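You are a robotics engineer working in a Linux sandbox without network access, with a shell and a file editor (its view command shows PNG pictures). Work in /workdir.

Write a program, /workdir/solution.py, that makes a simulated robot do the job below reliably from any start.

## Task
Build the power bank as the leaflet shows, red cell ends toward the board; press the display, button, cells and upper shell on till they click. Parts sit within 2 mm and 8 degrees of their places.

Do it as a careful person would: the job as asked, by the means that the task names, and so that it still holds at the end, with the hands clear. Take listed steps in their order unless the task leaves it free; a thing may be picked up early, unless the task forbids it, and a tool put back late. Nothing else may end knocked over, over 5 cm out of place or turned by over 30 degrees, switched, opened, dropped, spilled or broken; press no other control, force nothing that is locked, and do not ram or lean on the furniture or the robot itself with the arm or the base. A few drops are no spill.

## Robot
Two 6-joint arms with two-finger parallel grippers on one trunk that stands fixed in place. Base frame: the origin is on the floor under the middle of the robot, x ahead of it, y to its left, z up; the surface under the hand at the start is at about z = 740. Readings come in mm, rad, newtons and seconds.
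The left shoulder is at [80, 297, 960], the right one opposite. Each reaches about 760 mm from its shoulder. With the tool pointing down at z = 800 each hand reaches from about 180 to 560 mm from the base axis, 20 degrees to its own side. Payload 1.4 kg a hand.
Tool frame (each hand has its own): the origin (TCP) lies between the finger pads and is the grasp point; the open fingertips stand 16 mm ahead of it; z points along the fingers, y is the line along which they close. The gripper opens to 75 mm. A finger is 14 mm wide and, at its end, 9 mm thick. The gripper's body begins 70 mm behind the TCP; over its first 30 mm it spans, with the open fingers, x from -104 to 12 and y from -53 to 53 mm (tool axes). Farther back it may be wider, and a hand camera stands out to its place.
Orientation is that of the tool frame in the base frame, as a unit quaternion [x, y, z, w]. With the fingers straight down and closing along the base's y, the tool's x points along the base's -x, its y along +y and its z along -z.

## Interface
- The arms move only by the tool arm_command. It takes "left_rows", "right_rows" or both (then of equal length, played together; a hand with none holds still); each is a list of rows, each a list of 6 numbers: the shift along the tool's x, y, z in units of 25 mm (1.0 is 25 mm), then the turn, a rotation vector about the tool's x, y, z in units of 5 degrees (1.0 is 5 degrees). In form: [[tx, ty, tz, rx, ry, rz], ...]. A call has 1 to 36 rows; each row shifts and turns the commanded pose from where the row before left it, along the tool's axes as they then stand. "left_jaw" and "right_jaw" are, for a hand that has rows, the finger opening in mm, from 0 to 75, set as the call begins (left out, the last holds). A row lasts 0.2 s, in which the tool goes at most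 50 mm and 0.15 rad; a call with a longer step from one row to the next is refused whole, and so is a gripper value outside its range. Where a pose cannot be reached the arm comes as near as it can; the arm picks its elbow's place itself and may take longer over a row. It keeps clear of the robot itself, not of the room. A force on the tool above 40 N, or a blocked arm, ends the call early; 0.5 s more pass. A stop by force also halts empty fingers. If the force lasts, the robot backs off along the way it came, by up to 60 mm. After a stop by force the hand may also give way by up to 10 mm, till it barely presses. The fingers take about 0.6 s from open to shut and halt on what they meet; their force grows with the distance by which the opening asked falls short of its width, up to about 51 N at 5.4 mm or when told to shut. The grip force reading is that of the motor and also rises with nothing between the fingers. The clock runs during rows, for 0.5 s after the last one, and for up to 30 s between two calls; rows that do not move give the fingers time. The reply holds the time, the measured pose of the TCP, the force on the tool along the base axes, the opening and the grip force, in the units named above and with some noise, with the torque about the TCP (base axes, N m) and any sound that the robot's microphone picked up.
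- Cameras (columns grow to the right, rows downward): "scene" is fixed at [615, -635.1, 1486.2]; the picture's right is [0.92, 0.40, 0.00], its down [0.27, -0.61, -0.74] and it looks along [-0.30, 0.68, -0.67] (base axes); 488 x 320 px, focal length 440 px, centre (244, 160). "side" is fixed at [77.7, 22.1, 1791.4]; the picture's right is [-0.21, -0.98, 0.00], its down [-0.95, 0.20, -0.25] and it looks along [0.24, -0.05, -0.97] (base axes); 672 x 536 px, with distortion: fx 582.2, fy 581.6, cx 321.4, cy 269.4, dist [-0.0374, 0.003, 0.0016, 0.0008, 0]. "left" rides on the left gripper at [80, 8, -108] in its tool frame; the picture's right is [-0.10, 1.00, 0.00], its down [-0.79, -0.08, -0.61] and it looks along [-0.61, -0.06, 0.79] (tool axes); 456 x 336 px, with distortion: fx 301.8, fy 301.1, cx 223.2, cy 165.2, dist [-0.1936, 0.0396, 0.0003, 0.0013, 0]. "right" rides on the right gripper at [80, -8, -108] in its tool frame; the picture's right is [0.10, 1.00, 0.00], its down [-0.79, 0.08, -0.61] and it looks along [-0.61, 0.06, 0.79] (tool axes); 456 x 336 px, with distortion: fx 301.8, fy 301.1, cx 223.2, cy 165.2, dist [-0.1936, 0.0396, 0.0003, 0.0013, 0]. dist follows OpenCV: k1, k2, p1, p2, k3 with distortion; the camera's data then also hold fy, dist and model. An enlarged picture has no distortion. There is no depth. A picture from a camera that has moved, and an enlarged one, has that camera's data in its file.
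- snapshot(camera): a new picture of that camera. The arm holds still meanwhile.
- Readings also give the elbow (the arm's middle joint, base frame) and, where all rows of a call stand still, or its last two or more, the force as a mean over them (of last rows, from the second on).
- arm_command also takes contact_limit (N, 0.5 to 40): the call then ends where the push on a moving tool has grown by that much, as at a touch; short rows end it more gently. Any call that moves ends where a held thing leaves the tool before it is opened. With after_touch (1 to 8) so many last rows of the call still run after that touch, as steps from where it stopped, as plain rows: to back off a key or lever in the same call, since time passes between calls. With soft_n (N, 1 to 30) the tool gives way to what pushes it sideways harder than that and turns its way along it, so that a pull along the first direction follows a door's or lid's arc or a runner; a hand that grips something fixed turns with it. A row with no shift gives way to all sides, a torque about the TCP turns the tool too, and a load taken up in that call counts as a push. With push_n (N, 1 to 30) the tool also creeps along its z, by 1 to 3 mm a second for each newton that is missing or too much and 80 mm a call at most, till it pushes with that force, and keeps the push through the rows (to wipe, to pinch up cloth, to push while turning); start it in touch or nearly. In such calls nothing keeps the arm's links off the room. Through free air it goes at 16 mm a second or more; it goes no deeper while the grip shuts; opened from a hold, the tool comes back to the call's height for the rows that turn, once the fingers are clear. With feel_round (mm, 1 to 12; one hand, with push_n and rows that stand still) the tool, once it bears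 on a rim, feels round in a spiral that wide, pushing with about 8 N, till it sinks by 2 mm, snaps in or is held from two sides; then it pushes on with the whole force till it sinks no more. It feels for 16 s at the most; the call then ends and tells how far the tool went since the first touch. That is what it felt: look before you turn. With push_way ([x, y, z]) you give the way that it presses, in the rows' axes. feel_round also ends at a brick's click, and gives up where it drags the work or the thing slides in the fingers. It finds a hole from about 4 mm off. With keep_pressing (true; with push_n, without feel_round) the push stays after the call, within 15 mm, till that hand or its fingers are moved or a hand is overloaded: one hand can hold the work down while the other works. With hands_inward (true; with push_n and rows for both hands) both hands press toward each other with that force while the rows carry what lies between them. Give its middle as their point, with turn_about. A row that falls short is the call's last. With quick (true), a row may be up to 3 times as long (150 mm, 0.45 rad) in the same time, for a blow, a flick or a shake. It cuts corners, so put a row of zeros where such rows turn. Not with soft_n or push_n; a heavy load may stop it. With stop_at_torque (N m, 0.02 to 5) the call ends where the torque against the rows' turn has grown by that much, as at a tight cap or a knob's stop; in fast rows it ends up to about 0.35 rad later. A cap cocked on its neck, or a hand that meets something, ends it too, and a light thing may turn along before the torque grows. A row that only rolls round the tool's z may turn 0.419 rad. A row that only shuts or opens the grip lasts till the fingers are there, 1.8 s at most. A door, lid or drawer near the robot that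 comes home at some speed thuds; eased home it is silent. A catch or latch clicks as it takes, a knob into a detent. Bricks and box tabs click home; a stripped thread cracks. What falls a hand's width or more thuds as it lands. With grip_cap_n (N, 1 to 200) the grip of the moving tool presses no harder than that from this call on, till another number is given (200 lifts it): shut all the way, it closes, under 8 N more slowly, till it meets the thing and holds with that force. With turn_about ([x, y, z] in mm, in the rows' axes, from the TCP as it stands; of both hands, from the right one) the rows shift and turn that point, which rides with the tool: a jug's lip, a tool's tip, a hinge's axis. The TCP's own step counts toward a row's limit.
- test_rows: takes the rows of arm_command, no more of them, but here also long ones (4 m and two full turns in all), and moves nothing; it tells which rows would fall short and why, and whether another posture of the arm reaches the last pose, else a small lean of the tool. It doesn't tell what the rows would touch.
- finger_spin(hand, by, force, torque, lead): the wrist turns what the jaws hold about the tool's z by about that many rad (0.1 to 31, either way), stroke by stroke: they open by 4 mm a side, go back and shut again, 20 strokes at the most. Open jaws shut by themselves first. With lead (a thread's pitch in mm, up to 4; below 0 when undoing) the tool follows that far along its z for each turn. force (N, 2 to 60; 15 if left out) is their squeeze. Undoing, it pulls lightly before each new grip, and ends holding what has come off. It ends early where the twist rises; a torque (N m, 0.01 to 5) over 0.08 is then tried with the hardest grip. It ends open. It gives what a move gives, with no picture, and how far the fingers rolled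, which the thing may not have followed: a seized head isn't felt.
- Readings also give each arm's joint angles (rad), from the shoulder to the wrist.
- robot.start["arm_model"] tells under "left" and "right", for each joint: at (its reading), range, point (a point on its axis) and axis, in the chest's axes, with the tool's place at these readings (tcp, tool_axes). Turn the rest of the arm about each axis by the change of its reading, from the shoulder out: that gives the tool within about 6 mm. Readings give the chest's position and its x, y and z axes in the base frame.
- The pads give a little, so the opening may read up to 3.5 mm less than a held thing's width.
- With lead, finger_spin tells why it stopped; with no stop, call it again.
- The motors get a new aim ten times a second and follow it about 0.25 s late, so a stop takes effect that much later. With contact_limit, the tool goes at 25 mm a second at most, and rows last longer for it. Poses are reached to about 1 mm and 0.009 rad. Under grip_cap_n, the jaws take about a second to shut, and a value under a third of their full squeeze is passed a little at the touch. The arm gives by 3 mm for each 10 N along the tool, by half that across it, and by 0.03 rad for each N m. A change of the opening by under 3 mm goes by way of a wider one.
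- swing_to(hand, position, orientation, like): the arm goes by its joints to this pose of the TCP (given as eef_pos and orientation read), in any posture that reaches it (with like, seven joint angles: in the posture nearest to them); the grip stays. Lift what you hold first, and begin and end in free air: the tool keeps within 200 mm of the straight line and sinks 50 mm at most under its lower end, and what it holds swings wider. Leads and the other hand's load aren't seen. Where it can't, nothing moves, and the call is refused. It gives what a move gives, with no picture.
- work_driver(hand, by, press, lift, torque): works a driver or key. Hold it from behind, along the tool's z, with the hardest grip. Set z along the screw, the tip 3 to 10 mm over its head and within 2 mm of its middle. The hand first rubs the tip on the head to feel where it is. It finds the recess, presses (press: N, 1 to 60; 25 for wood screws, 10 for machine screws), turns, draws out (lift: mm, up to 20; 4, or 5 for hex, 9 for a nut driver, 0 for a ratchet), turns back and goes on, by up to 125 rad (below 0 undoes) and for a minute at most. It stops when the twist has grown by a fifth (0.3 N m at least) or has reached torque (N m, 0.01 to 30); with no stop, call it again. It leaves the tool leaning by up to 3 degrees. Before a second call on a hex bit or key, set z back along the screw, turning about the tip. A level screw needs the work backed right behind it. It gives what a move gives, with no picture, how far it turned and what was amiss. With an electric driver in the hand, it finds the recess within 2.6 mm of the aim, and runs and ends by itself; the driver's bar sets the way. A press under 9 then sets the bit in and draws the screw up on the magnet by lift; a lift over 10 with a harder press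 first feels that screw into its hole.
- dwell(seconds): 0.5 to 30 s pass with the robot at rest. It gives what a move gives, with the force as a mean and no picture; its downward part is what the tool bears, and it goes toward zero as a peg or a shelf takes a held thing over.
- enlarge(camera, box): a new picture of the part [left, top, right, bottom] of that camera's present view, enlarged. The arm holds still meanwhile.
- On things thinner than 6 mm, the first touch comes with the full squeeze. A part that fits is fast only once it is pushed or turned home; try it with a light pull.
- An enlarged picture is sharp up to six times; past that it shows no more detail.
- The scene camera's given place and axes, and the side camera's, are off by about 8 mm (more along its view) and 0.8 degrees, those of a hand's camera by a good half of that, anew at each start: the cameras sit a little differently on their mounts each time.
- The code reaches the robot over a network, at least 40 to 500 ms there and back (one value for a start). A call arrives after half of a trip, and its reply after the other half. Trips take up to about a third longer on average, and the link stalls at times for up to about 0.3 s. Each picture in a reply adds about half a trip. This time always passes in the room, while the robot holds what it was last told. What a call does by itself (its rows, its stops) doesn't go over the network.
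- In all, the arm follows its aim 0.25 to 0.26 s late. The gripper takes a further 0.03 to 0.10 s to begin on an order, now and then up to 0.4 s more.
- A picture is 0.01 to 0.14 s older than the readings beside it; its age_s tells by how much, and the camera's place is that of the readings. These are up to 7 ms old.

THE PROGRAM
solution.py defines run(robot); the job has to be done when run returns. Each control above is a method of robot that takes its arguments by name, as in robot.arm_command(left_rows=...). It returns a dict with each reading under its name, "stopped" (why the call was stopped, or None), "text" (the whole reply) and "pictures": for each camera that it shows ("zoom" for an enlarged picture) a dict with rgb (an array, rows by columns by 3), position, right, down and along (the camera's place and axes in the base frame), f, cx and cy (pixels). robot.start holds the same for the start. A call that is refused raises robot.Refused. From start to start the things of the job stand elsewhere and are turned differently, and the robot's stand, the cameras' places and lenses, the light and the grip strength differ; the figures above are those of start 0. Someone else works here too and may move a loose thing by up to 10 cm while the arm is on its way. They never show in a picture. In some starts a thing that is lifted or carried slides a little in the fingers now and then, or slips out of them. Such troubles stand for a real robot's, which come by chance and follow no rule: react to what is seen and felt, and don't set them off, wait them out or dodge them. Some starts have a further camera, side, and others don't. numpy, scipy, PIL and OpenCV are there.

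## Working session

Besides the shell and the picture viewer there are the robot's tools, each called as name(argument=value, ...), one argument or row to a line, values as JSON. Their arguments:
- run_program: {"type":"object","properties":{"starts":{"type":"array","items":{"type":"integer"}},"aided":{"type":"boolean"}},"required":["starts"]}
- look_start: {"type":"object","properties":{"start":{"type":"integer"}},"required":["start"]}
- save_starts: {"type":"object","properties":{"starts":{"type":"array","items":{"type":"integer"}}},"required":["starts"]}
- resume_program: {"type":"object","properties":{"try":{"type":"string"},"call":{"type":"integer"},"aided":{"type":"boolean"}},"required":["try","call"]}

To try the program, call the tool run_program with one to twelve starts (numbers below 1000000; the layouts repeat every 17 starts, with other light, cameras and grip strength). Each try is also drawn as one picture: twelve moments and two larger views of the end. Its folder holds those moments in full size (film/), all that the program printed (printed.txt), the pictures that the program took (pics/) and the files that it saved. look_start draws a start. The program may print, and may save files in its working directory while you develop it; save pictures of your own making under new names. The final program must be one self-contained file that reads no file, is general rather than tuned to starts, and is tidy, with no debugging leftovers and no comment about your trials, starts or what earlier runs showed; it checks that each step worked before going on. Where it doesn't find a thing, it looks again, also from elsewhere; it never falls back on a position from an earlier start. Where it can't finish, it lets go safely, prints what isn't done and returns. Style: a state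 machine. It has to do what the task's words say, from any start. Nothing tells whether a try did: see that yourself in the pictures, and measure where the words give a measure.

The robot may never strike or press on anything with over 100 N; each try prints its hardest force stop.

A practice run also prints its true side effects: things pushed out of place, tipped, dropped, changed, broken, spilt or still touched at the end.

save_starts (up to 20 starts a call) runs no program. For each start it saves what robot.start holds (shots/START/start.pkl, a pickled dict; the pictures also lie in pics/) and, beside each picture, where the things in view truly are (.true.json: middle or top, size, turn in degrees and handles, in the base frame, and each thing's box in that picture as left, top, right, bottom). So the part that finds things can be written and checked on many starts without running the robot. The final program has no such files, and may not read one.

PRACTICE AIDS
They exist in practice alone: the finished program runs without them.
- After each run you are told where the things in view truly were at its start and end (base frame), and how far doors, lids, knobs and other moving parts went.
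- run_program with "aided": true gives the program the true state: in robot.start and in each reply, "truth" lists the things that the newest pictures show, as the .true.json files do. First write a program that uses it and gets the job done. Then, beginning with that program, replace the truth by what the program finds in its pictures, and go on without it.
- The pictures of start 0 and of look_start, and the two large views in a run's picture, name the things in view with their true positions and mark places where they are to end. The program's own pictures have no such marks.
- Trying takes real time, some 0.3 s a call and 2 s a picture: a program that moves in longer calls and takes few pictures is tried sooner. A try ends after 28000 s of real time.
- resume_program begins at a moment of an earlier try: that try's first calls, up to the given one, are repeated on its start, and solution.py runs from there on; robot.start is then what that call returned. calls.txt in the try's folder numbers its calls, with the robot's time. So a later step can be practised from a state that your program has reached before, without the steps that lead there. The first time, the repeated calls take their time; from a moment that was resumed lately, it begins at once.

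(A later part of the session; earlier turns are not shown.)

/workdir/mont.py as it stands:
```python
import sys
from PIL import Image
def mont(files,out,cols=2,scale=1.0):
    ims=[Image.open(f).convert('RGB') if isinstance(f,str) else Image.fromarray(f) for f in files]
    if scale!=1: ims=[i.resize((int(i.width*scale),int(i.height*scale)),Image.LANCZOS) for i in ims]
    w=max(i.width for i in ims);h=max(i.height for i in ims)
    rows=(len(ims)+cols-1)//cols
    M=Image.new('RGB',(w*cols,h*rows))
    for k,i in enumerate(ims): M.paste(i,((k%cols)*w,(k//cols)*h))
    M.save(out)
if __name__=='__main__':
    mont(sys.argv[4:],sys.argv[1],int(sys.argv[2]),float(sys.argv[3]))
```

View /workdir/tmp/a.png

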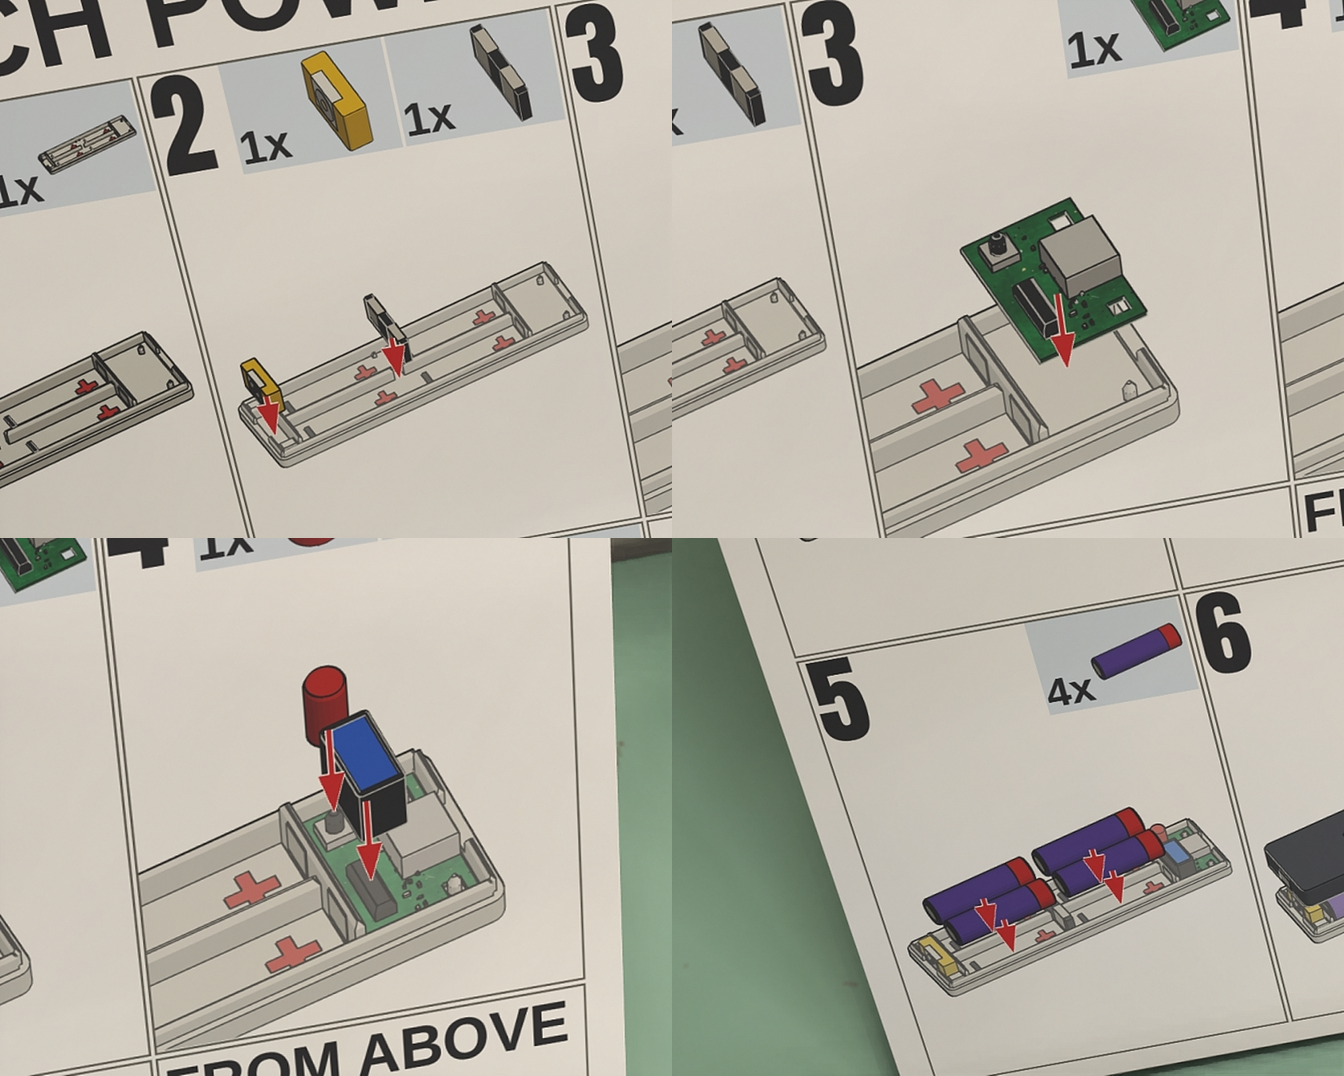

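View /workdir/tmp/b.png

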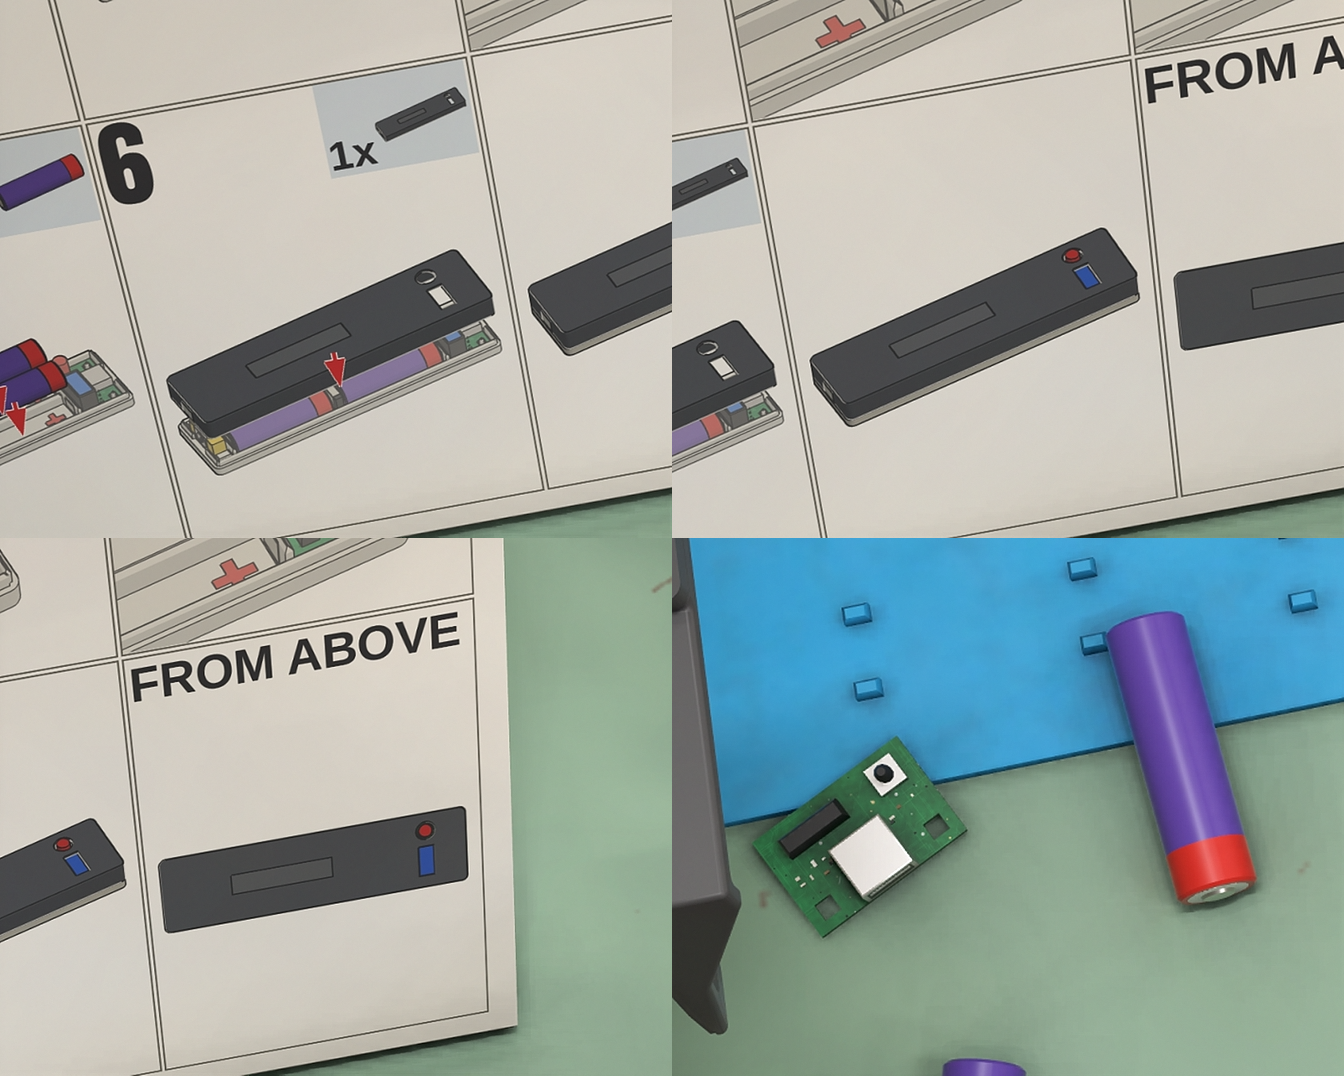

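```bash
cd /workdir; python3 mont.py tmp/a.png 3 0.8 shots/{1,2,3,4,5,6,7,8,9}/pics/000_side.png; python3 mont.py tmp/b.png 3 0.8 shots/{10,11,12,13,14,15,16}/pics/000_side.png; python3 mont.py tmp/c.png 4 0.8 shots/{1,2,3,4,5,6,7,8,9,10,11,12,13,14,15,16}/pics/000_scene.png
```

```text
(no output)
```

View /workdir/tmp/a.png

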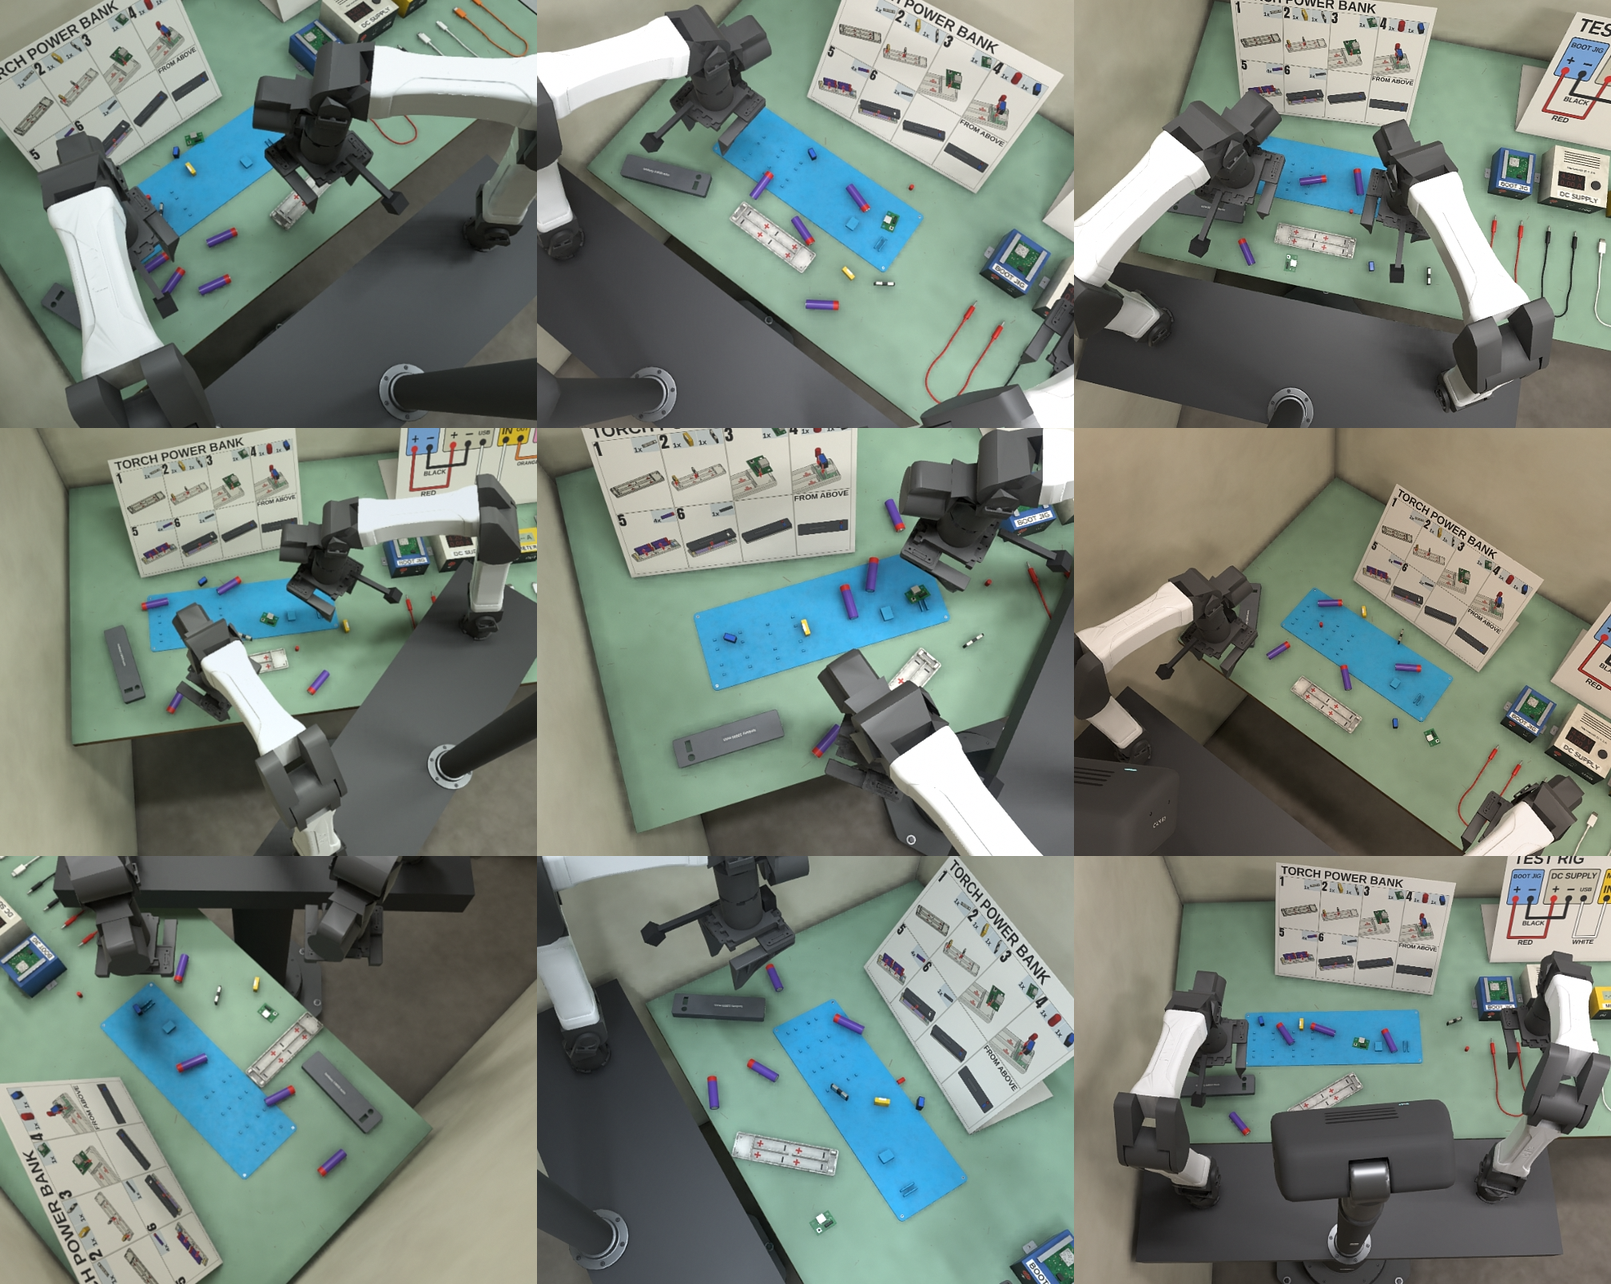

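View /workdir/tmp/c.png

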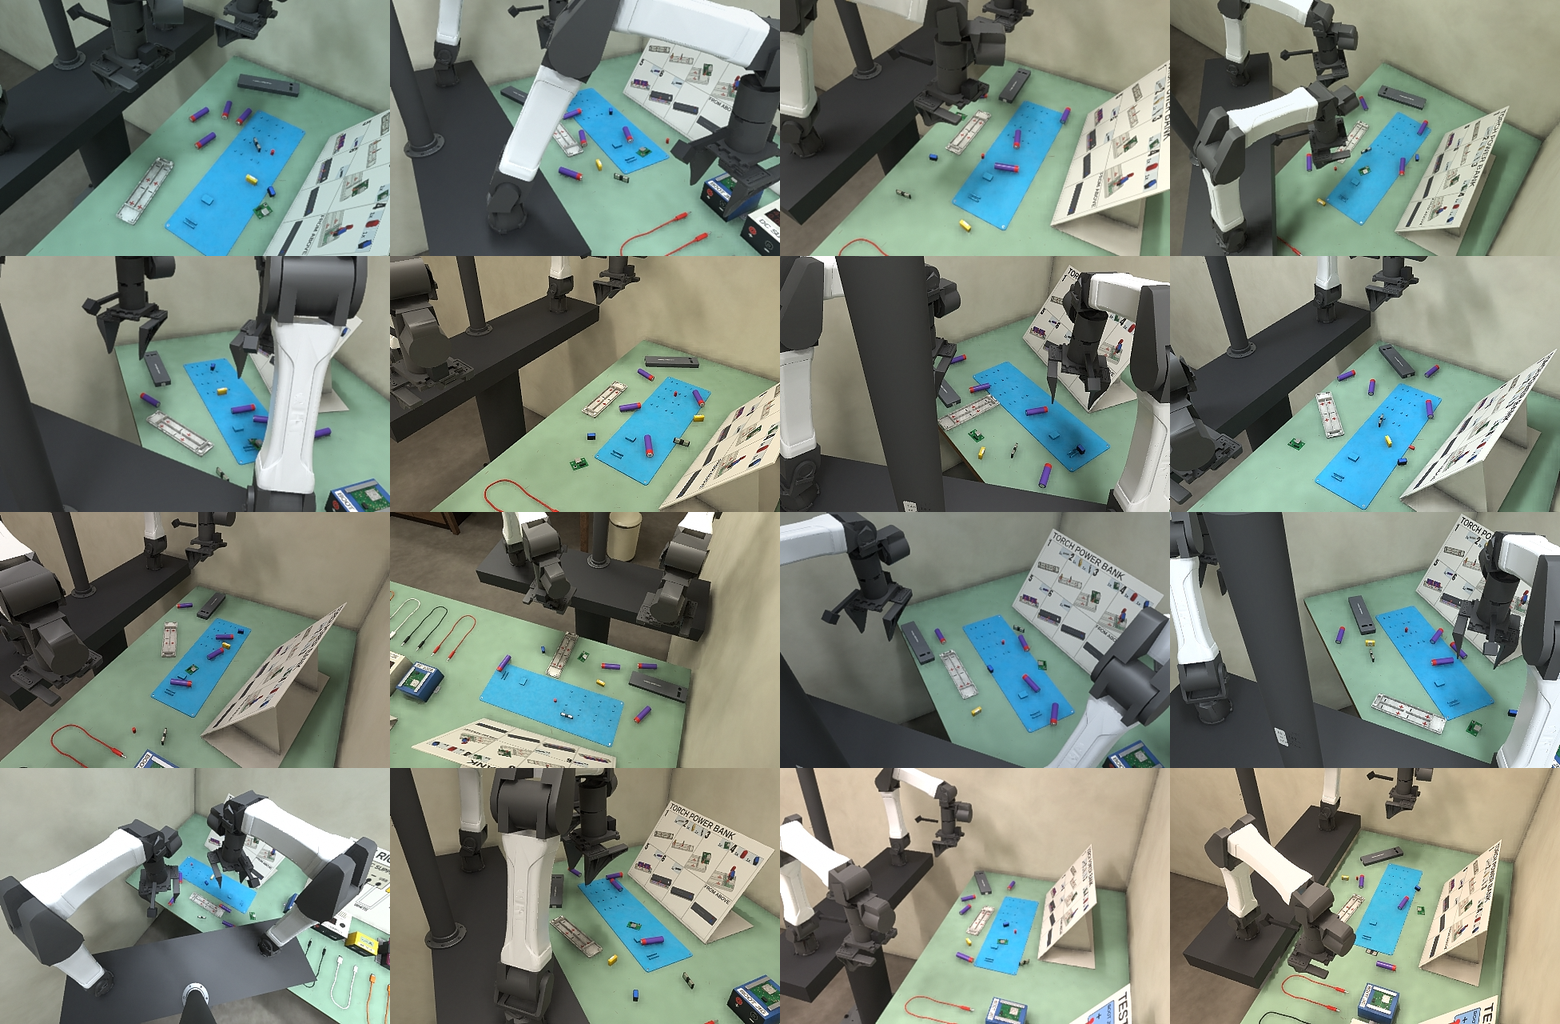

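save_starts(
  starts=[17,18,19,21,23,34,1000,1001,1002,1003,50000,50001],
)

```text
shots/17: start.pkl, pics/000_scene.true.json, pics/000_right.true.json, pics/000_left.true.json, pics/000_side.true.json
shots/18: start.pkl, pics/000_scene.true.json, pics/000_right.true.json, pics/000_left.true.json, pics/000_side.true.json
shots/19: start.pkl, pics/000_scene.true.json, pics/000_right.true.json, pics/000_left.true.json, pics/000_side.true.json
shots/21: start.pkl, pics/000_scene.true.json, pics/000_right.true.json, pics/000_left.true.json, pics/000_side.true.json
shots/23: start.pkl, pics/000_scene.true.json, pics/000_right.true.json, pics/000_left.true.json, pics/000_side.true.json
shots/34: start.pkl, pics/000_scene.true.json, pics/000_right.true.json, pics/000_left.true.json, pics/000_side.true.json
shots/1000: start.pkl, pics/000_scene.true.json, pics/000_right.true.json, pics/000_left.true.json, pics/000_side.true.json
shots/1001: start.pkl, pics/000_scene.true.json, pics/000_right.true.json, pics/000_left.true.json, pics/000_side.true.json
shots/1002: start.pkl, pics/000_scene.true.json, pics/000_right.true.json, pics/000_left.true.json, pics/000_side.true.json
shots/1003: start.pkl, pics/000_scene.true.json, pics/000_right.true.json, pics/000_left.true.json, pics/000_side.true.json
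shots/50000: start.pkl, pics/000_scene.true.json, pics/000_right.true.json, pics/000_left.true.json, pics/000_side.true.json
shots/50001: start.pkl, pics/000_scene.true.json, pics/000_right.true.json, pics/000_left.true.json, pics/000_side.true.json
```

```bash
cd /workdir; python3 -c "
import pickle,json,glob
for i in [0,17,34,1003,1,18,2,19,4,21,6,23,14,1000,15,1001,16,1002,3,50000]:
    s=pickle.load(open(f'shots/{i}/start.pkl','rb'))
    t=json.load(open(f'shots/{i}/pics/000_scene.true.json'))['things']
    print(i,i%17,list(s['pictures'].keys()), s['left_eef_pos'],[(x['centre'],x['yaw'],x['tilt']) for x in t[:3]], s['pictures']['scene']['position'], s['pictures']['left']['f'],s['pictures']['left']['cx'],s['pictures']['left']['rgb'].shape)
"
cat > solution.py <<'E'
import pickle,time
import numpy as np
def run(robot):
    def show(r,tag,t0):
        print(tag,'t',r['time_s'],'real %.2f'%(time.time()-t0),r['left_eef_pos'],r['left_orientation'],r['left_force'],r['left_joint angles'],r['stopped'],list(r.get('pictures',{}).keys()))
    t0=time.time(); r=robot.arm_command(left_rows=[[0,0,0,0,0,0]]); show(r,'zero',t0)
    print(r['text'])
    t0=time.time(); r=robot.arm_command(left_rows=[[0,0,1,0,0,0]]*4); show(r,'down100',t0)
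    t0=time.time(); r=robot.dwell(seconds=1); show(r,'dwell',t0)
    for k in range(3):
        t0=time.time(); r=robot.arm_command(left_rows=[[0,0,0,0,0,0]]); show(r,'zero',t0)
    for ax in (0,1,2):
      for sg in (1,-1):
        for k in range(6):
            row=[0]*6; row[ax]=sg*1/25
            t0=time.time(); r=robot.arm_command(left_rows=[row]); show(r,'ax%d %d'%(ax,sg),t0)
    t0=time.time(); r=robot.snapshot(camera='left'); show(r,'snap',t0)
    t0=time.time(); r=robot.enlarge(camera='left',box=[150,110,300,220]); show(r,'enl',t0)
    print({k:(v.shape if k=='rgb' else v) for k,v in r['pictures']['zoom'].items()})
    print(r['text'])
    t0=time.time(); r=robot.test_rows(left_rows=[[-20,0,0,0,0,0]]); print(r, time.time()-t0)
E
```

```text
0 0 ['scene', 'right', 'left', 'side'] [300.1, 262.1, 955.0] [([291.0, -83.0, 747.0], -114.0, 0), ([553.0, 36.0, 744.0], 0.0, 95), ([435.0, 43.0, 751.0], 63.0, 0)] [ 615.  -635.1 1486.2] 301.8 223.2 (336, 456, 3)
17 0 ['scene', 'right', 'left', 'side'] [349.8, 252.3, 1002.2] [([291.0, -83.0, 747.0], -114.0, 0), ([553.0, 36.0, 744.0], 0.0, 95), ([435.0, 43.0, 751.0], 63.0, 0)] [ 746.9 -457.8 1573.7] 301.8 223.2 (336, 456, 3)
34 0 ['scene', 'right', 'left', 'side'] [375.5, 334.6, 953.9] [([291.0, -83.0, 747.0], -114.0, 0), ([553.0, 36.0, 744.0], 0.0, 95), ([435.0, 43.0, 751.0], 63.0, 0)] [ 484.1 -547.7 1614.4] 301.8 223.2 (336, 456, 3)
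1003 0 ['scene', 'right', 'left', 'side'] [337.3, 214.5, 954.5] [([291.0, -83.0, 747.0], -114.0, 0), ([553.0, 36.0, 744.0], 0.0, 95), ([435.0, 43.0, 751.0], 63.0, 0)] [ 178.2 -519.9 1635.7] 301.8 223.2 (336, 456, 3)
1 1 ['scene', 'right', 'left', 'side'] [339.7, 205.4, 980.9] [([349.0, -147.0, 747.0], -82.0, 0), ([502.0, 121.0, 751.0], -130.0, 0), ([544.0, 15.0, 751.0], -92.0, 0)] [ 692.8 -448.8 1457.8] 301.8 223.2 (336, 456, 3)
18 1 ['scene', 'right', 'left', 'side'] [293.3, 159.2, 982.4] [([349.0, -147.0, 747.0], -82.0, 0), ([502.0, 121.0, 751.0], -130.0, 0), ([544.0, 15.0, 751.0], -92.0, 0)] [ 678.1 -552.7 1611.8] 301.8 223.2 (336, 456, 3)
2 2 ['scene', 'right', 'left', 'side'] [349.9, 186.1, 953.7] [([315.0, 25.0, 747.0], -90.0, 0), ([371.0, -212.0, 748.0], -145.0, 0), ([345.0, -143.0, 748.0], 169.0, 0)] [ -20.4 -757.7 1377.6] 301.8 223.2 (336, 456, 3)
19 2 ['scene', 'right', 'left', 'side'] [318.7, 235.6, 999.8] [([315.0, 25.0, 747.0], -90.0, 0), ([371.0, -212.0, 748.0], -145.0, 0), ([345.0, -143.0, 748.0], 169.0, 0)] [ 649.2 -608.2 1532.2] 301.8 223.2 (336, 456, 3)
4 4 ['scene', 'right', 'left', 'side'] [351.3, 169.6, 956.3] [([429.0, 41.0, 747.0], -131.0, 0), ([477.0, -11.0, 751.0], 106.0, 0), ([300.0, -179.0, 748.0], 48.0, 0)] [ 367.3 -649.  1830.1] 301.8 223.2 (336, 456, 3)
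21 4 ['scene', 'right', 'left', 'side'] [343.5, 188.8, 954.9] [([429.0, 41.0, 747.0], -131.0, 0), ([477.0, -11.0, 751.0], 106.0, 0), ([300.0, -179.0, 748.0], 48.0, 0)] [ 266.5 -573.8 1384.5] 301.8 223.2 (336, 456, 3)
6 6 ['scene', 'right', 'left', 'side'] [295.8, 259.9, 979.7] [([436.0, 67.0, 747.0], 90.0, 0), ([701.0, 23.0, 750.0], -71.0, 6), ([703.0, 143.0, 748.0], -48.0, 0)] [ 862.8 -646.6 1384.2] 301.8 223.2 (336, 456, 3)
23 6 ['scene', 'right', 'left', 'side'] [365.8, 265.1, 954.5] [([436.0, 67.0, 747.0], 90.0, 0), ([701.0, 23.0, 750.0], -71.0, 6), ([703.0, 143.0, 748.0], -48.0, 0)] [ 423.9 -668.3 1488.3] 301.8 223.2 (336, 456, 3)
14 14 ['scene', 'right', 'left', 'side'] [291.9, 166.9, 996.6] [([277.0, 0.0, 747.0], -75.0, 0), ([465.0, -266.0, 748.0], 173.0, 0), ([327.0, -134.0, 748.0], -68.0, 0)] [  23.5 -627.1 1341.9] 301.8 223.2 (336, 456, 3)
1000 14 ['scene', 'right', 'left', 'side'] [295.2, 156.3, 1006.1] [([277.0, 0.0, 747.0], -75.0, 0), ([464.0, -266.0, 748.0], 173.0, 0), ([327.0, -134.0, 748.0], -68.0, 0)] [ 210.9 -656.4 1378.9] 301.8 223.2 (336, 456, 3)
15 15 ['scene', 'right', 'left', 'side'] [262.0, 300.1, 953.5] [([491.0, 150.0, 747.0], 85.0, 0), ([704.0, -41.0, 750.0], -45.0, 6), ([489.0, 2.0, 748.0], -134.0, 0)] [ 820.8 -925.5 1598.1] 301.8 223.2 (336, 456, 3)
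1001 15 ['scene', 'right', 'left', 'side'] [286.2, 376.1, 1027.3] [([491.0, 150.0, 747.0], 85.0, 0), ([704.0, -41.0, 750.0], -45.0, 6), ([489.0, 2.0, 748.0], -134.0, 0)] [ 101.8 -366.7 1651.9] 301.8 223.2 (336, 456, 3)
16 16 ['scene', 'right', 'left', 'side'] [327.6, 323.0, 985.9] [([275.0, -23.0, 747.0], -101.0, 0), ([421.0, -160.0, 742.0], 79.0, 90), ([203.0, 141.0, 748.0], 102.0, 0)] [ 615.  -822.5 1731.3] 301.8 223.2 (336, 456, 3)
1002 16 ['scene', 'right', 'left', 'side'] [369.5, 346.0, 954.9] [([275.0, -23.0, 747.0], -101.0, 0), ([421.0, -160.0, 742.0], 79.0, 90), ([203.0, 141.0, 748.0], 102.0, 0)] [ 713.7 -829.3 1566.9] 301.8 223.2 (336, 456, 3)
3 3 ['scene', 'right', 'left', 'side'] [300.5, 152.6, 1004.6] [([306.0, 31.0, 747.0], 90.0, 0), ([277.0, -243.0, 748.0], -81.0, 0), ([456.0, -238.0, 748.0], -101.0, 0)] [ 641.8 -508.6 1411.2] 301.8 223.2 (336, 456, 3)
50000 3 ['scene', 'right', 'left', 'side'] [342.3, 203.4, 955.0] [([306.0, 31.0, 747.0], 90.0, 0), ([277.0, -243.0, 748.0], -81.0, 0), ([456.0, -238.0, 748.0], -101.0, 0)] [ 613.5 -867.2 1567.1] 301.8 223.2 (336, 456, 3)
```

run_program(
  starts=[0],
)

```text
start 0: the program crashed; ended at 42 s after 43 calls; force stops 0; side effects: none; picture: runs/004_start0/film.png
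truly, at the start (base frame, mm): white lower shell middle [291.0, -83.0, 747.0], turned -114.0 degrees; black contact bar middle [553.0, 36.0, 744.0], turned 0.0 degrees; yellow torch module middle [435.0, 43.0, 751.0], turned 63.0 degrees; green charger board middle [380.0, 233.0, 746.0], turned -154.0 degrees; blue charge display middle [491.0, -74.0, 750.0], turned 47.0 degrees; red button cap middle [223.0, 167.0, 748.0], turned -58.0 degrees; purple cell middle [290.0, 221.0, 749.0], turned 165.0 degrees; purple cell middle [381.0, 158.0, 751.0], turned -175.0 degrees; purple cell middle [511.0, 203.0, 752.0], turned -150.0 degrees; purple cell middle [272.0, 325.0, 749.0], turned -97.0 degrees; grey upper shell middle [329.0, 409.0, 748.0], turned -6.0 degrees; red test lead middle [320.0, -360.0, 743.0]; red banana plug middle [430.0, -392.0, 745.0], turned -90.0 degrees; black banana plug middle [430.0, -458.0, 745.0], turned -90.0 degrees; red banana plug middle [430.0, -328.0, 745.0], turned -90.0 degrees
truly, at the end (base frame, mm): white lower shell middle [291.0, -83.0, 747.0], turned -114.0 degrees; black contact bar middle [553.0, 36.0, 744.0], turned 0.0 degrees; yellow torch module middle [435.0, 43.0, 751.0], turned 63.0 degrees; green charger board middle [380.0, 233.0, 746.0], turned -154.0 degrees; blue charge display middle [491.0, -74.0, 750.0], turned 47.0 degrees; red button cap middle [223.0, 167.0, 748.0], turned -58.0 degrees; purple cell middle [290.0, 221.0, 749.0], turned 165.0 degrees; purple cell middle [381.0, 158.0, 751.0], turned -175.0 degrees; purple cell middle [511.0, 203.0, 752.0], turned -150.0 degrees; purple cell middle [272.0, 325.0, 749.0], turned -97.0 degrees; grey upper shell middle [329.0, 409.0, 748.0], turned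 -6.0 degrees; red test lead middle [320.0, -360.0, 743.0]; red banana plug middle [430.0, -392.0, 745.0], turned -90.0 degrees; black banana plug middle [430.0, -458.0, 745.0], turned -90.0 degrees; red banana plug middle [430.0, -328.0, 745.0], turned -90.0 degrees
, 2.166, 0.791, 1.573, 0.126] None []
ax2 1 t 29.7 real 0.51 [301.4, 263.2, 854.8] [0.002, 1.0, -0.001, 0.01] [-2.3, 1.6, -0.2] [0.129, 0.162, 0.0, 2.166, 0.792, 1.573, 0.126] None []
ax2 1 t 30.6 real 0.43 [301.0, 262.9, 853.0] [0.002, 1.0, -0.001, 0.011] [-2.0, 0.9, 1.5] [0.129, 0.164, 0.0, 2.166, 0.787, 1.573, 0.126] None []
ax2 1 t 31.5 real 0.42 [301.7, 262.9, 851.9] [0.001, 1.0, -0.001, 0.01] [-3.2, 1.1, 1.1] [0.129, 0.169, 0.0, 2.166, 0.785, 1.573, 0.126] None []
ax2 1 t 32.4 real 0.38 [301.9, 263.0, 852.4] [0.002, 1.0, -0.001, 0.012] [-2.2, 0.6, 1.8] [0.129, 0.169, 0.0, 2.166, 0.782, 1.573, 0.126] None []
ax2 1 t 33.2 real 0.49 [303.4, 264.7, 851.7] [0.002, 1.0, -0.001, 0.013] [-2.2, -0.7, -0.6] [0.127, 0.173, 0.0, 2.168, 0.777, 1.573, 0.126] None []
ax2 1 t 34.1 real 0.38 [304.3, 261.8, 850.4] [0.002, 1.0, -0.001, 0.014] [-3.2, 0.6, 1.0] [0.131, 0.175, 0.0, 2.168, 0.771, 1.573, 0.126] None []
ax2 -1 t 35.8 real 0.62 [301.7, 262.6, 849.4] [0.002, 1.0, -0.001, 0.013] [-0.1, 1.0, 2.2] [0.131, 0.173, 0.0, 2.175, 0.766, 1.573, 0.126] None []
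ax2 -1 t 37.4 real 0.64 [301.2, 261.5, 850.3] [0.001, 1.0, -0.001, 0.012] [-0.1, 0.9, 0.4] [0.133, 0.173, 0.0, 2.175, 0.77, 1.573, 0.129] None []
ax2 -1 t 39.0 real 0.60 [302.3, 262.1, 851.9] [0.001, 1.0, -0.001, 0.011] [-3.6, 0.5, -2.3] [0.133, 0.173, 0.0, 2.171, 0.775, 1.573, 0.129] None []
ax2 -1 t 39.9 real 0.49 [302.5, 262.0, 851.9] [0.001, 1.0, -0.001, 0.011] [-2.2, 1.5, -1.4] [0.133, 0.173, 0.0, 2.171, 0.775, 1.573, 0.129] None []
ax2 -1 t 40.8 real 0.43 [301.9, 262.1, 851.3] [0.001, 1.0, -0.001, 0.011] [-1.1, 1.5, -2.0] [0.133, 0.173, 0.0, 2.169, 0.775, 1.573, 0.129] None []
ax2 -1 t 41.7 real 0.46 [300.9, 263.1, 852.4] [0.003, 1.0, 0.0, 0.01] [1.3, 0.9, -2.3] [0.133, 0.173, 0.0, 2.168, 0.782, 1.573, 0.129] None []
Traceback (most recent call last):
  File "solution.py", line 17, in run
    t0=time.time(); r=robot.snapshot(camera='left'); show(r,'snap',t0)
                                                     ~~~~^^^^^^^^^^^^^
  File "solution.py", line 5, in show
    print(tag,'t',r['time_s'],'real %.2f'%(time.time()-t0),r['left_eef_pos'],r['left_orientation'],r['left_force'],r['left_joint angles'],r['stopped'],list(r.get('pictures',{}).keys()))
                  ~^^^^^^^^^^
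KeyError: 'time_s'
```

```bash
cd /workdir; cat $(ls -d runs/* | tail -1)/printed.txt
```

```text
zero t 0.9 real 0.45 [300.3, 262.2, 955.0] [0.001, 1.0, -0.002, 0.012] [-0.5, 0.3, 1.3] [0.133, 0.037, 0.0, 1.885, 1.194, 1.573, 0.131] None []
time_s: 0.9
left_eef_pos: [300.3, 262.2, 955.0]
left_orientation: [0.001, 1.0, -0.002, 0.012]
left_force: [-0.5, 0.3, 1.3]
left_mean force: [-0.14, -0.42, 0.28]
left_torque: [-0.01, 0.01, -0.02]
left_width: 74.9
left_grasp_force: 0.0
left_joint angles: [0.133, 0.037, 0.0, 1.885, 1.194, 1.573, 0.131]
left_elbow: [88.3, 295.7, 1221.7]
right_eef_pos: [292.3, -411.6, 953.7]
right_orientation: [0.002, 1.0, -0.006, -0.007]
right_force: [1.2, 0.5, -0.5]
right_mean force: [0.05, -0.46, 0.07]
right_torque: [0.02, 0.03, -0.02]
right_width: 75.0
right_grasp_force: 0.1
right_joint angles: [-0.374, 0.113, 0.0, 1.815, 1.222, 1.587, -0.37]
right_elbow: [106.5, -319.2, 1221.2]
left joints allow a turn about the tool's z of: [2.269, -1.92]
chest position: [-0.5, -0.0, 959.3]
chest axes: [[1.0, 0.0, 0.0], [0.0, 1.0, 0.0], [0.0, 0.0, 1.0]]
down100 t 2.3 real 0.59 [303.9, 261.8, 859.2] [0.0, 1.0, -0.002, 0.017] [-0.9, 0.2, 3.5] [0.133, 0.15, 0.0, 2.155, 0.801, 1.573, 0.133] None []
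dwell t 4.0 real 0.56 [303.5, 261.7, 859.2] [0.0, 1.0, -0.002, 0.017] [-0.2, 0.4, 2.7] [0.133, 0.15, 0.0, 2.155, 0.801, 1.573, 0.133] None []
zero t 4.9 real 0.41 [303.5, 261.7, 859.2] [0.0, 1.0, -0.002, 0.017] [-0.1, -0.7, 2.3] [0.133, 0.15, 0.0, 2.155, 0.801, 1.573, 0.133] None []
zero t 5.7 real 0.42 [303.4, 261.7, 859.1] [0.0, 1.0, -0.002, 0.017] [-0.9, 0.0, 1.3] [0.133, 0.15, 0.0, 2.155, 0.801, 1.573, 0.133] None []
zero t 6.6 real 0.47 [303.4, 261.7, 859.1] [0.0, 1.0, -0.001, 0.016] [-0.3, -0.5, 1.7] [0.133, 0.15, 0.0, 2.155, 0.801, 1.573, 0.133] None []
ax0 1 t 7.6 real 0.42 [302.2, 261.4, 858.7] [0.001, 1.0, -0.001, 0.016] [-0.5, 0.5, 1.4] [0.134, 0.15, 0.0, 2.161, 0.799, 1.573, 0.133] None []
ax0 1 t 8.5 real 0.38 [300.9, 261.8, 858.4] [0.0, 1.0, -0.002, 0.015] [0.4, 0.0, 1.5] [0.134, 0.15, 0.0, 2.164, 0.798, 1.573, 0.133] None []
ax0 1 t 9.4 real 0.41 [298.3, 262.1, 856.9] [0.0, 1.0, -0.001, 0.013] [0.1, -0.6, 2.3] [0.134, 0.15, 0.0, 2.169, 0.798, 1.573, 0.133] None []
ax0 1 t 10.3 real 0.39 [298.2, 262.1, 856.8] [0.0, 1.0, -0.001, 0.013] [1.7, 0.1, 1.2] [0.134, 0.15, 0.0, 2.169, 0.798, 1.573, 0.133] None []
ax0 1 t 11.3 real 0.46 [297.8, 261.7, 855.7] [0.0, 1.0, -0.001, 0.01] [1.2, -0.6, 1.1] [0.134, 0.15, 0.0, 2.175, 0.796, 1.573, 0.133] None []
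ax0 1 t 12.2 real 0.47 [296.3, 261.7, 855.5] [0.001, 1.0, -0.001, 0.009] [2.0, 1.1, 0.2] [0.134, 0.15, 0.0, 2.178, 0.794, 1.573, 0.133] None []
ax0 -1 t 13.8 real 0.62 [296.5, 264.7, 855.4] [0.0, 1.0, -0.001, 0.009] [-2.1, -0.2, 0.9] [0.133, 0.15, 0.0, 2.178, 0.794, 1.573, 0.133] None []
ax0 -1 t 14.7 real 0.43 [296.5, 264.2, 855.4] [0.0, 1.0, -0.001, 0.009] [-1.6, 0.0, 0.5] [0.134, 0.15, 0.0, 2.178, 0.792, 1.573, 0.133] None []
ax0 -1 t 15.5 real 0.40 [296.6, 264.6, 855.3] [0.0, 1.0, -0.001, 0.009] [-2.4, 0.8, 0.6] [0.133, 0.15, 0.0, 2.178, 0.792, 1.573, 0.133] None []
ax0 -1 t 16.4 real 0.41 [297.0, 263.1, 854.5] [-0.001, 1.0, -0.001, 0.009] [-5.8, 1.0, 1.5] [0.133, 0.155, 0.0, 2.178, 0.792, 1.573, 0.133] None []
ax0 -1 t 17.4 real 0.62 [296.2, 263.2, 853.7] [-0.001, 1.0, 0.0, 0.008] [-2.8, 0.5, -0.2] [0.133, 0.159, 0.0, 2.173, 0.794, 1.573, 0.133] None []
ax0 -1 t 18.3 real 0.38 [299.4, 262.2, 854.1] [-0.001, 1.0, -0.001, 0.009] [-4.4, -0.1, 0.5] [0.133, 0.162, 0.0, 2.169, 0.792, 1.573, 0.133] None []
ax1 1 t 19.2 real 0.38 [298.8, 263.0, 854.6] [-0.001, 1.0, -0.001, 0.009] [-3.7, -0.2, 0.1] [0.131, 0.162, 0.0, 2.168, 0.792, 1.573, 0.133] None []
ax1 1 t 20.1 real 0.38 [298.9, 263.2, 854.6] [-0.001, 1.0, -0.001, 0.009] [-3.6, -0.2, -0.3] [0.129, 0.162, 0.0, 2.168, 0.792, 1.573, 0.133] None []
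ax1 1 t 21.0 real 0.38 [301.7, 263.0, 854.2] [-0.001, 1.0, -0.001, 0.01] [-1.4, -0.8, 1.0] [0.127, 0.162, 0.0, 2.168, 0.792, 1.573, 0.129] None []
ax1 1 t 21.8 real 0.45 [300.1, 264.2, 855.1] [-0.002, 1.0, -0.001, 0.009] [-3.3, -0.4, 0.8] [0.124, 0.162, 0.0, 2.168, 0.794, 1.573, 0.127] None []
ax1 1 t 22.7 real 0.54 [299.4, 266.1, 854.9] [-0.001, 1.0, -0.001, 0.009] [-2.5, -1.7, 0.0] [0.12, 0.162, 0.0, 2.168, 0.794, 1.573, 0.124] None []
ax1 1 t 23.6 real 0.43 [299.6, 266.6, 854.9] [-0.001, 1.0, -0.001, 0.009] [-4.0, -0.4, 0.0] [0.119, 0.162, 0.0, 2.168, 0.792, 1.573, 0.122] None []
ax1 -1 t 24.5 real 0.44 [299.7, 266.4, 854.9] [-0.001, 1.0, -0.001, 0.009] [-2.5, -0.5, 0.0] [0.12, 0.162, 0.0, 2.168, 0.792, 1.573, 0.122] None []
ax1 -1 t 25.4 real 0.51 [299.8, 266.4, 854.8] [-0.001, 1.0, -0.001, 0.01] [-1.7, -1.1, 0.8] [0.12, 0.162, 0.0, 2.168, 0.792, 1.573, 0.122] None []
ax1 -1 t 26.2 real 0.46 [299.8, 266.0, 854.7] [-0.001, 1.0, -0.001, 0.009] [-2.9, 0.7, 0.8] [0.122, 0.162, 0.0, 2.166, 0.792, 1.573, 0.122] None []
ax1 -1 t 27.1 real 0.40 [300.5, 264.5, 854.8] [0.0, 1.0, -0.001, 0.01] [-2.5, -0.2, 0.6] [0.124, 0.162, 0.0, 2.166, 0.792, 1.573, 0.124] None []
ax1 -1 t 28.0 real 0.56 [300.4, 264.4, 853.3] [0.001, 1.0, -0.001, 0.01] [-3.4, 1.2, 0.0] [0.126, 0.162, 0.0, 2.166, 0.792, 1.573, 0.124] None []
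ax1 -1 t 28.8 real 0.40 [301.4, 263.0, 854.6] [0.002, 1.0, -0.001, 0.01] [-3.7, 0.6, 0.4] [0.129, 0.164, 0.0, 2.166, 0.791, 1.573, 0.126] None []
ax2 1 t 29.7 real 0.51 [301.4, 263.2, 854.8] [0.002, 1.0, -0.001, 0.01] [-2.3, 1.6, -0.2] [0.129, 0.162, 0.0, 2.166, 0.792, 1.573, 0.126] None []
ax2 1 t 30.6 real 0.43 [301.0, 262.9, 853.0] [0.002, 1.0, -0.001, 0.011] [-2.0, 0.9, 1.5] [0.129, 0.164, 0.0, 2.166, 0.787, 1.573, 0.126] None []
ax2 1 t 31.5 real 0.42 [301.7, 262.9, 851.9] [0.001, 1.0, -0.001, 0.01] [-3.2, 1.1, 1.1] [0.129, 0.169, 0.0, 2.166, 0.785, 1.573, 0.126] None []
ax2 1 t 32.4 real 0.38 [301.9, 263.0, 852.4] [0.002, 1.0, -0.001, 0.012] [-2.2, 0.6, 1.8] [0.129, 0.169, 0.0, 2.166, 0.782, 1.573, 0.126] None []
ax2 1 t 33.2 real 0.49 [303.4, 264.7, 851.7] [0.002, 1.0, -0.001, 0.013] [-2.2, -0.7, -0.6] [0.127, 0.173, 0.0, 2.168, 0.777, 1.573, 0.126] None []
ax2 1 t 34.1 real 0.38 [304.3, 261.8, 850.4] [0.002, 1.0, -0.001, 0.014] [-3.2, 0.6, 1.0] [0.131, 0.175, 0.0, 2.168, 0.771, 1.573, 0.126] None []
ax2 -1 t 35.8 real 0.62 [301.7, 262.6, 849.4] [0.002, 1.0, -0.001, 0.013] [-0.1, 1.0, 2.2] [0.131, 0.173, 0.0, 2.175, 0.766, 1.573, 0.126] None []
ax2 -1 t 37.4 real 0.64 [301.2, 261.5, 850.3] [0.001, 1.0, -0.001, 0.012] [-0.1, 0.9, 0.4] [0.133, 0.173, 0.0, 2.175, 0.77, 1.573, 0.129] None []
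ax2 -1 t 39.0 real 0.60 [302.3, 262.1, 851.9] [0.001, 1.0, -0.001, 0.011] [-3.6, 0.5, -2.3] [0.133, 0.173, 0.0, 2.171, 0.775, 1.573, 0.129] None []
ax2 -1 t 39.9 real 0.49 [302.5, 262.0, 851.9] [0.001, 1.0, -0.001, 0.011] [-2.2, 1.5, -1.4] [0.133, 0.173, 0.0, 2.171, 0.775, 1.573, 0.129] None []
ax2 -1 t 40.8 real 0.43 [301.9, 262.1, 851.3] [0.001, 1.0, -0.001, 0.011] [-1.1, 1.5, -2.0] [0.133, 0.173, 0.0, 2.169, 0.775, 1.573, 0.129] None []
ax2 -1 t 41.7 real 0.46 [300.9, 263.1, 852.4] [0.003, 1.0, 0.0, 0.01] [1.3, 0.9, -2.3] [0.133, 0.173, 0.0, 2.168, 0.782, 1.573, 0.129] None []
Traceback (most recent call last):
  File "solution.py", line 17, in run
    t0=time.time(); r=robot.snapshot(camera='left'); show(r,'snap',t0)
                                                     ~~~~^^^^^^^^^^^^^
  File "solution.py", line 5, in show
    print(tag,'t',r['time_s'],'real %.2f'%(time.time()-t0),r['left_eef_pos'],r['left_orientation'],r['left_force'],r['left_joint angles'],r['stopped'],list(r.get('pictures',{}).keys()))
                  ~^^^^^^^^^^
KeyError: 'time_s'
```

```bash
cd /workdir; mkdir -p dev; cat > dev/base0.py <<'E'
import pickle,time,math
import numpy as np, cv2
from scipy.spatial.transform import Rotation as Rot
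def pose(p=(0,0,0),R=np.eye(3)):
    T=np.eye(4);T[:3,:3]=R;T[:3,3]=p;return T
def rotv(v): return Rot.from_rotvec(np.asarray(v,float)).as_matrix()
def logr(R): return Rot.from_matrix(R).as_rotvec()
def inv(T): return pose(-T[:3,:3].T@T[:3,3],T[:3,:3].T)
DOWN=np.diag([-1.,1,-1])
def down(p,yaw,tilt=0):
    return pose(p,rotv([0,0,math.radians(yaw)])@DOWN@rotv([0,math.radians(tilt),0]))
LOG=[]
class Arm:
    def __init__(s,robot,side):
        s.robot=robot;s.side=side;s.r=robot.start;s.cmd=s.read();s.m=robot.start['arm_model'][side]
        s.chest=pose(robot.start['chest position'],np.array(robot.start['chest axes']).T)
    def read(s): return pose(s.r[s.side+'_eef_pos'],Rot.from_quat(s.r[s.side+'_orientation']).as_matrix())
    def q(s): return np.array(s.r[s.side+'_joint angles'])
    def fk(s,q):
        m=s.m;T=np.eye(4)
        for i in range(7):
            R=rotv(np.array(m['axis'][i])*(q[i]-m['at'][i]));p=np.array(m['point'][i])
            T=T@pose(p-R@p,R)
        return pose((0,0,960))@T@pose(m['tcp'],Rot.from_matrix(np.array(m['tool_axes']).T).as_matrix())
    def ik(s,T,q):
        q=np.array(q,float);idx=[0,1,3,4,5,6]
        for it in range(30):
            A=s.fk(q);e=np.r_[T[:3,3]-A[:3,3],200*logr(T[:3,:3]@A[:3,:3].T)]
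            if np.abs(e).max()<1e-3:break
            J=np.zeros((6,6))
            for k,i in enumerate(idx):
                q2=q.copy();q2[i]+=1e-5;B=s.fk(q2);J[:,k]=np.r_[B[:3,3]-A[:3,3],200*logr(B[:3,:3]@A[:3,:3].T)]/1e-5
            d=np.linalg.lstsq(J,e,rcond=None)[0];q[idx]+=d*min(1,0.3/np.abs(d).max())
        return q
    def play(s,poses,jaw=None,**kw):
        for k in range(0,len(poses),36):
            rows=[];c=s.cmd
            for T in poses[k:k+36]:
                D=inv(c)@T;rows.append([float(x) for x in np.r_[D[:3,3]/25,np.degrees(logr(D[:3,:3]))/5]]);c=T
            a={s.side+'_rows':rows};a.update(kw)
            if jaw is not None:a[s.side+'_jaw']=jaw
            s.r=s.robot.arm_command(**a);s.cmd=c
            LOG.append(('move',s.side,c.copy(),{k:v for k,v in s.r.items() if k!='pictures'}))
            if s.r['stopped']: print('STOP',s.r['stopped']);s.cmd=s.read();break
        return s.r
    def line(s,T,step=30,ang=0.12,start=None):
        c=s.cmd if start is None else start
        d=T[:3,3]-c[:3,3];w=logr(c[:3,:3].T@T[:3,:3])
        n=max(1,int(np.ceil(max(np.linalg.norm(d)/step,np.linalg.norm(w)/ang))))
        return [pose(c[:3,3]+d*k/n,c[:3,:3]@rotv(w*k/n)) for k in range(1,n+1)]
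    def go(s,T,step=30,**kw): return s.play(s.line(T,step),**kw)
    def zoom(s,box,tag='',cam=None):
        p=s.robot.enlarge(camera=cam or s.side,box=[int(round(b)) for b in box])['pictures']['zoom']
        LOG.append(('pic',s.side,tag,dict(p),s.cmd.copy(),{k:v for k,v in s.r.items() if k!='pictures'}));return p
def save(): pickle.dump(LOG,open('log.pkl','wb'))
E
cat > dev/e1.py <<'E'
def run(robot):
    a=Arm(robot,'right')
    LOG.append(('start',robot.start['arm_model']))
    c=np.array([306,31,747.])
    def views(T,tag,boxes):
        a.go(T); t=time.time()
        print(tag,np.round(T[:3,3]),a.r['right_eef_pos'],np.round(a.fk(a.q())[:3,3],1),np.round(np.degrees(logr(T[:3,:3].T@a.read()[:3,:3])),1),a.q())
        for b in boxes:
            t=time.time();p=a.zoom(b,tag);print('  ',p['rgb'].shape,p['f'],p['cx'],p['cy'],round(time.time()-t,2))
    full=[0,0,456,336]
    l=Arm(robot,'left'); l.go(down([250,380,1000],0))
    views(down([330,31,900],0),'a',[full])
    views(down([345,31,830],0),'a',[full,[120,40,340,200]])
    views(down([330,-35,790],0),'b',[full,[130,40,330,190]])
    views(down([330,31,790],0),'c',[full,[130,40,330,190]])
    views(down([330,100,790],0),'d',[full,[130,40,330,190]])
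    views(down([306,140,800],90),'e',[full,[130,20,330,170]])
    views(down([306,60,800],90),'f',[full,[130,20,330,170]])
    views(down([306,-20,800],90),'g',[full,[130,20,330,170]])
    save()
E
cat dev/base0.py dev/e1.py > solution.py
```

```text
(no output)
```

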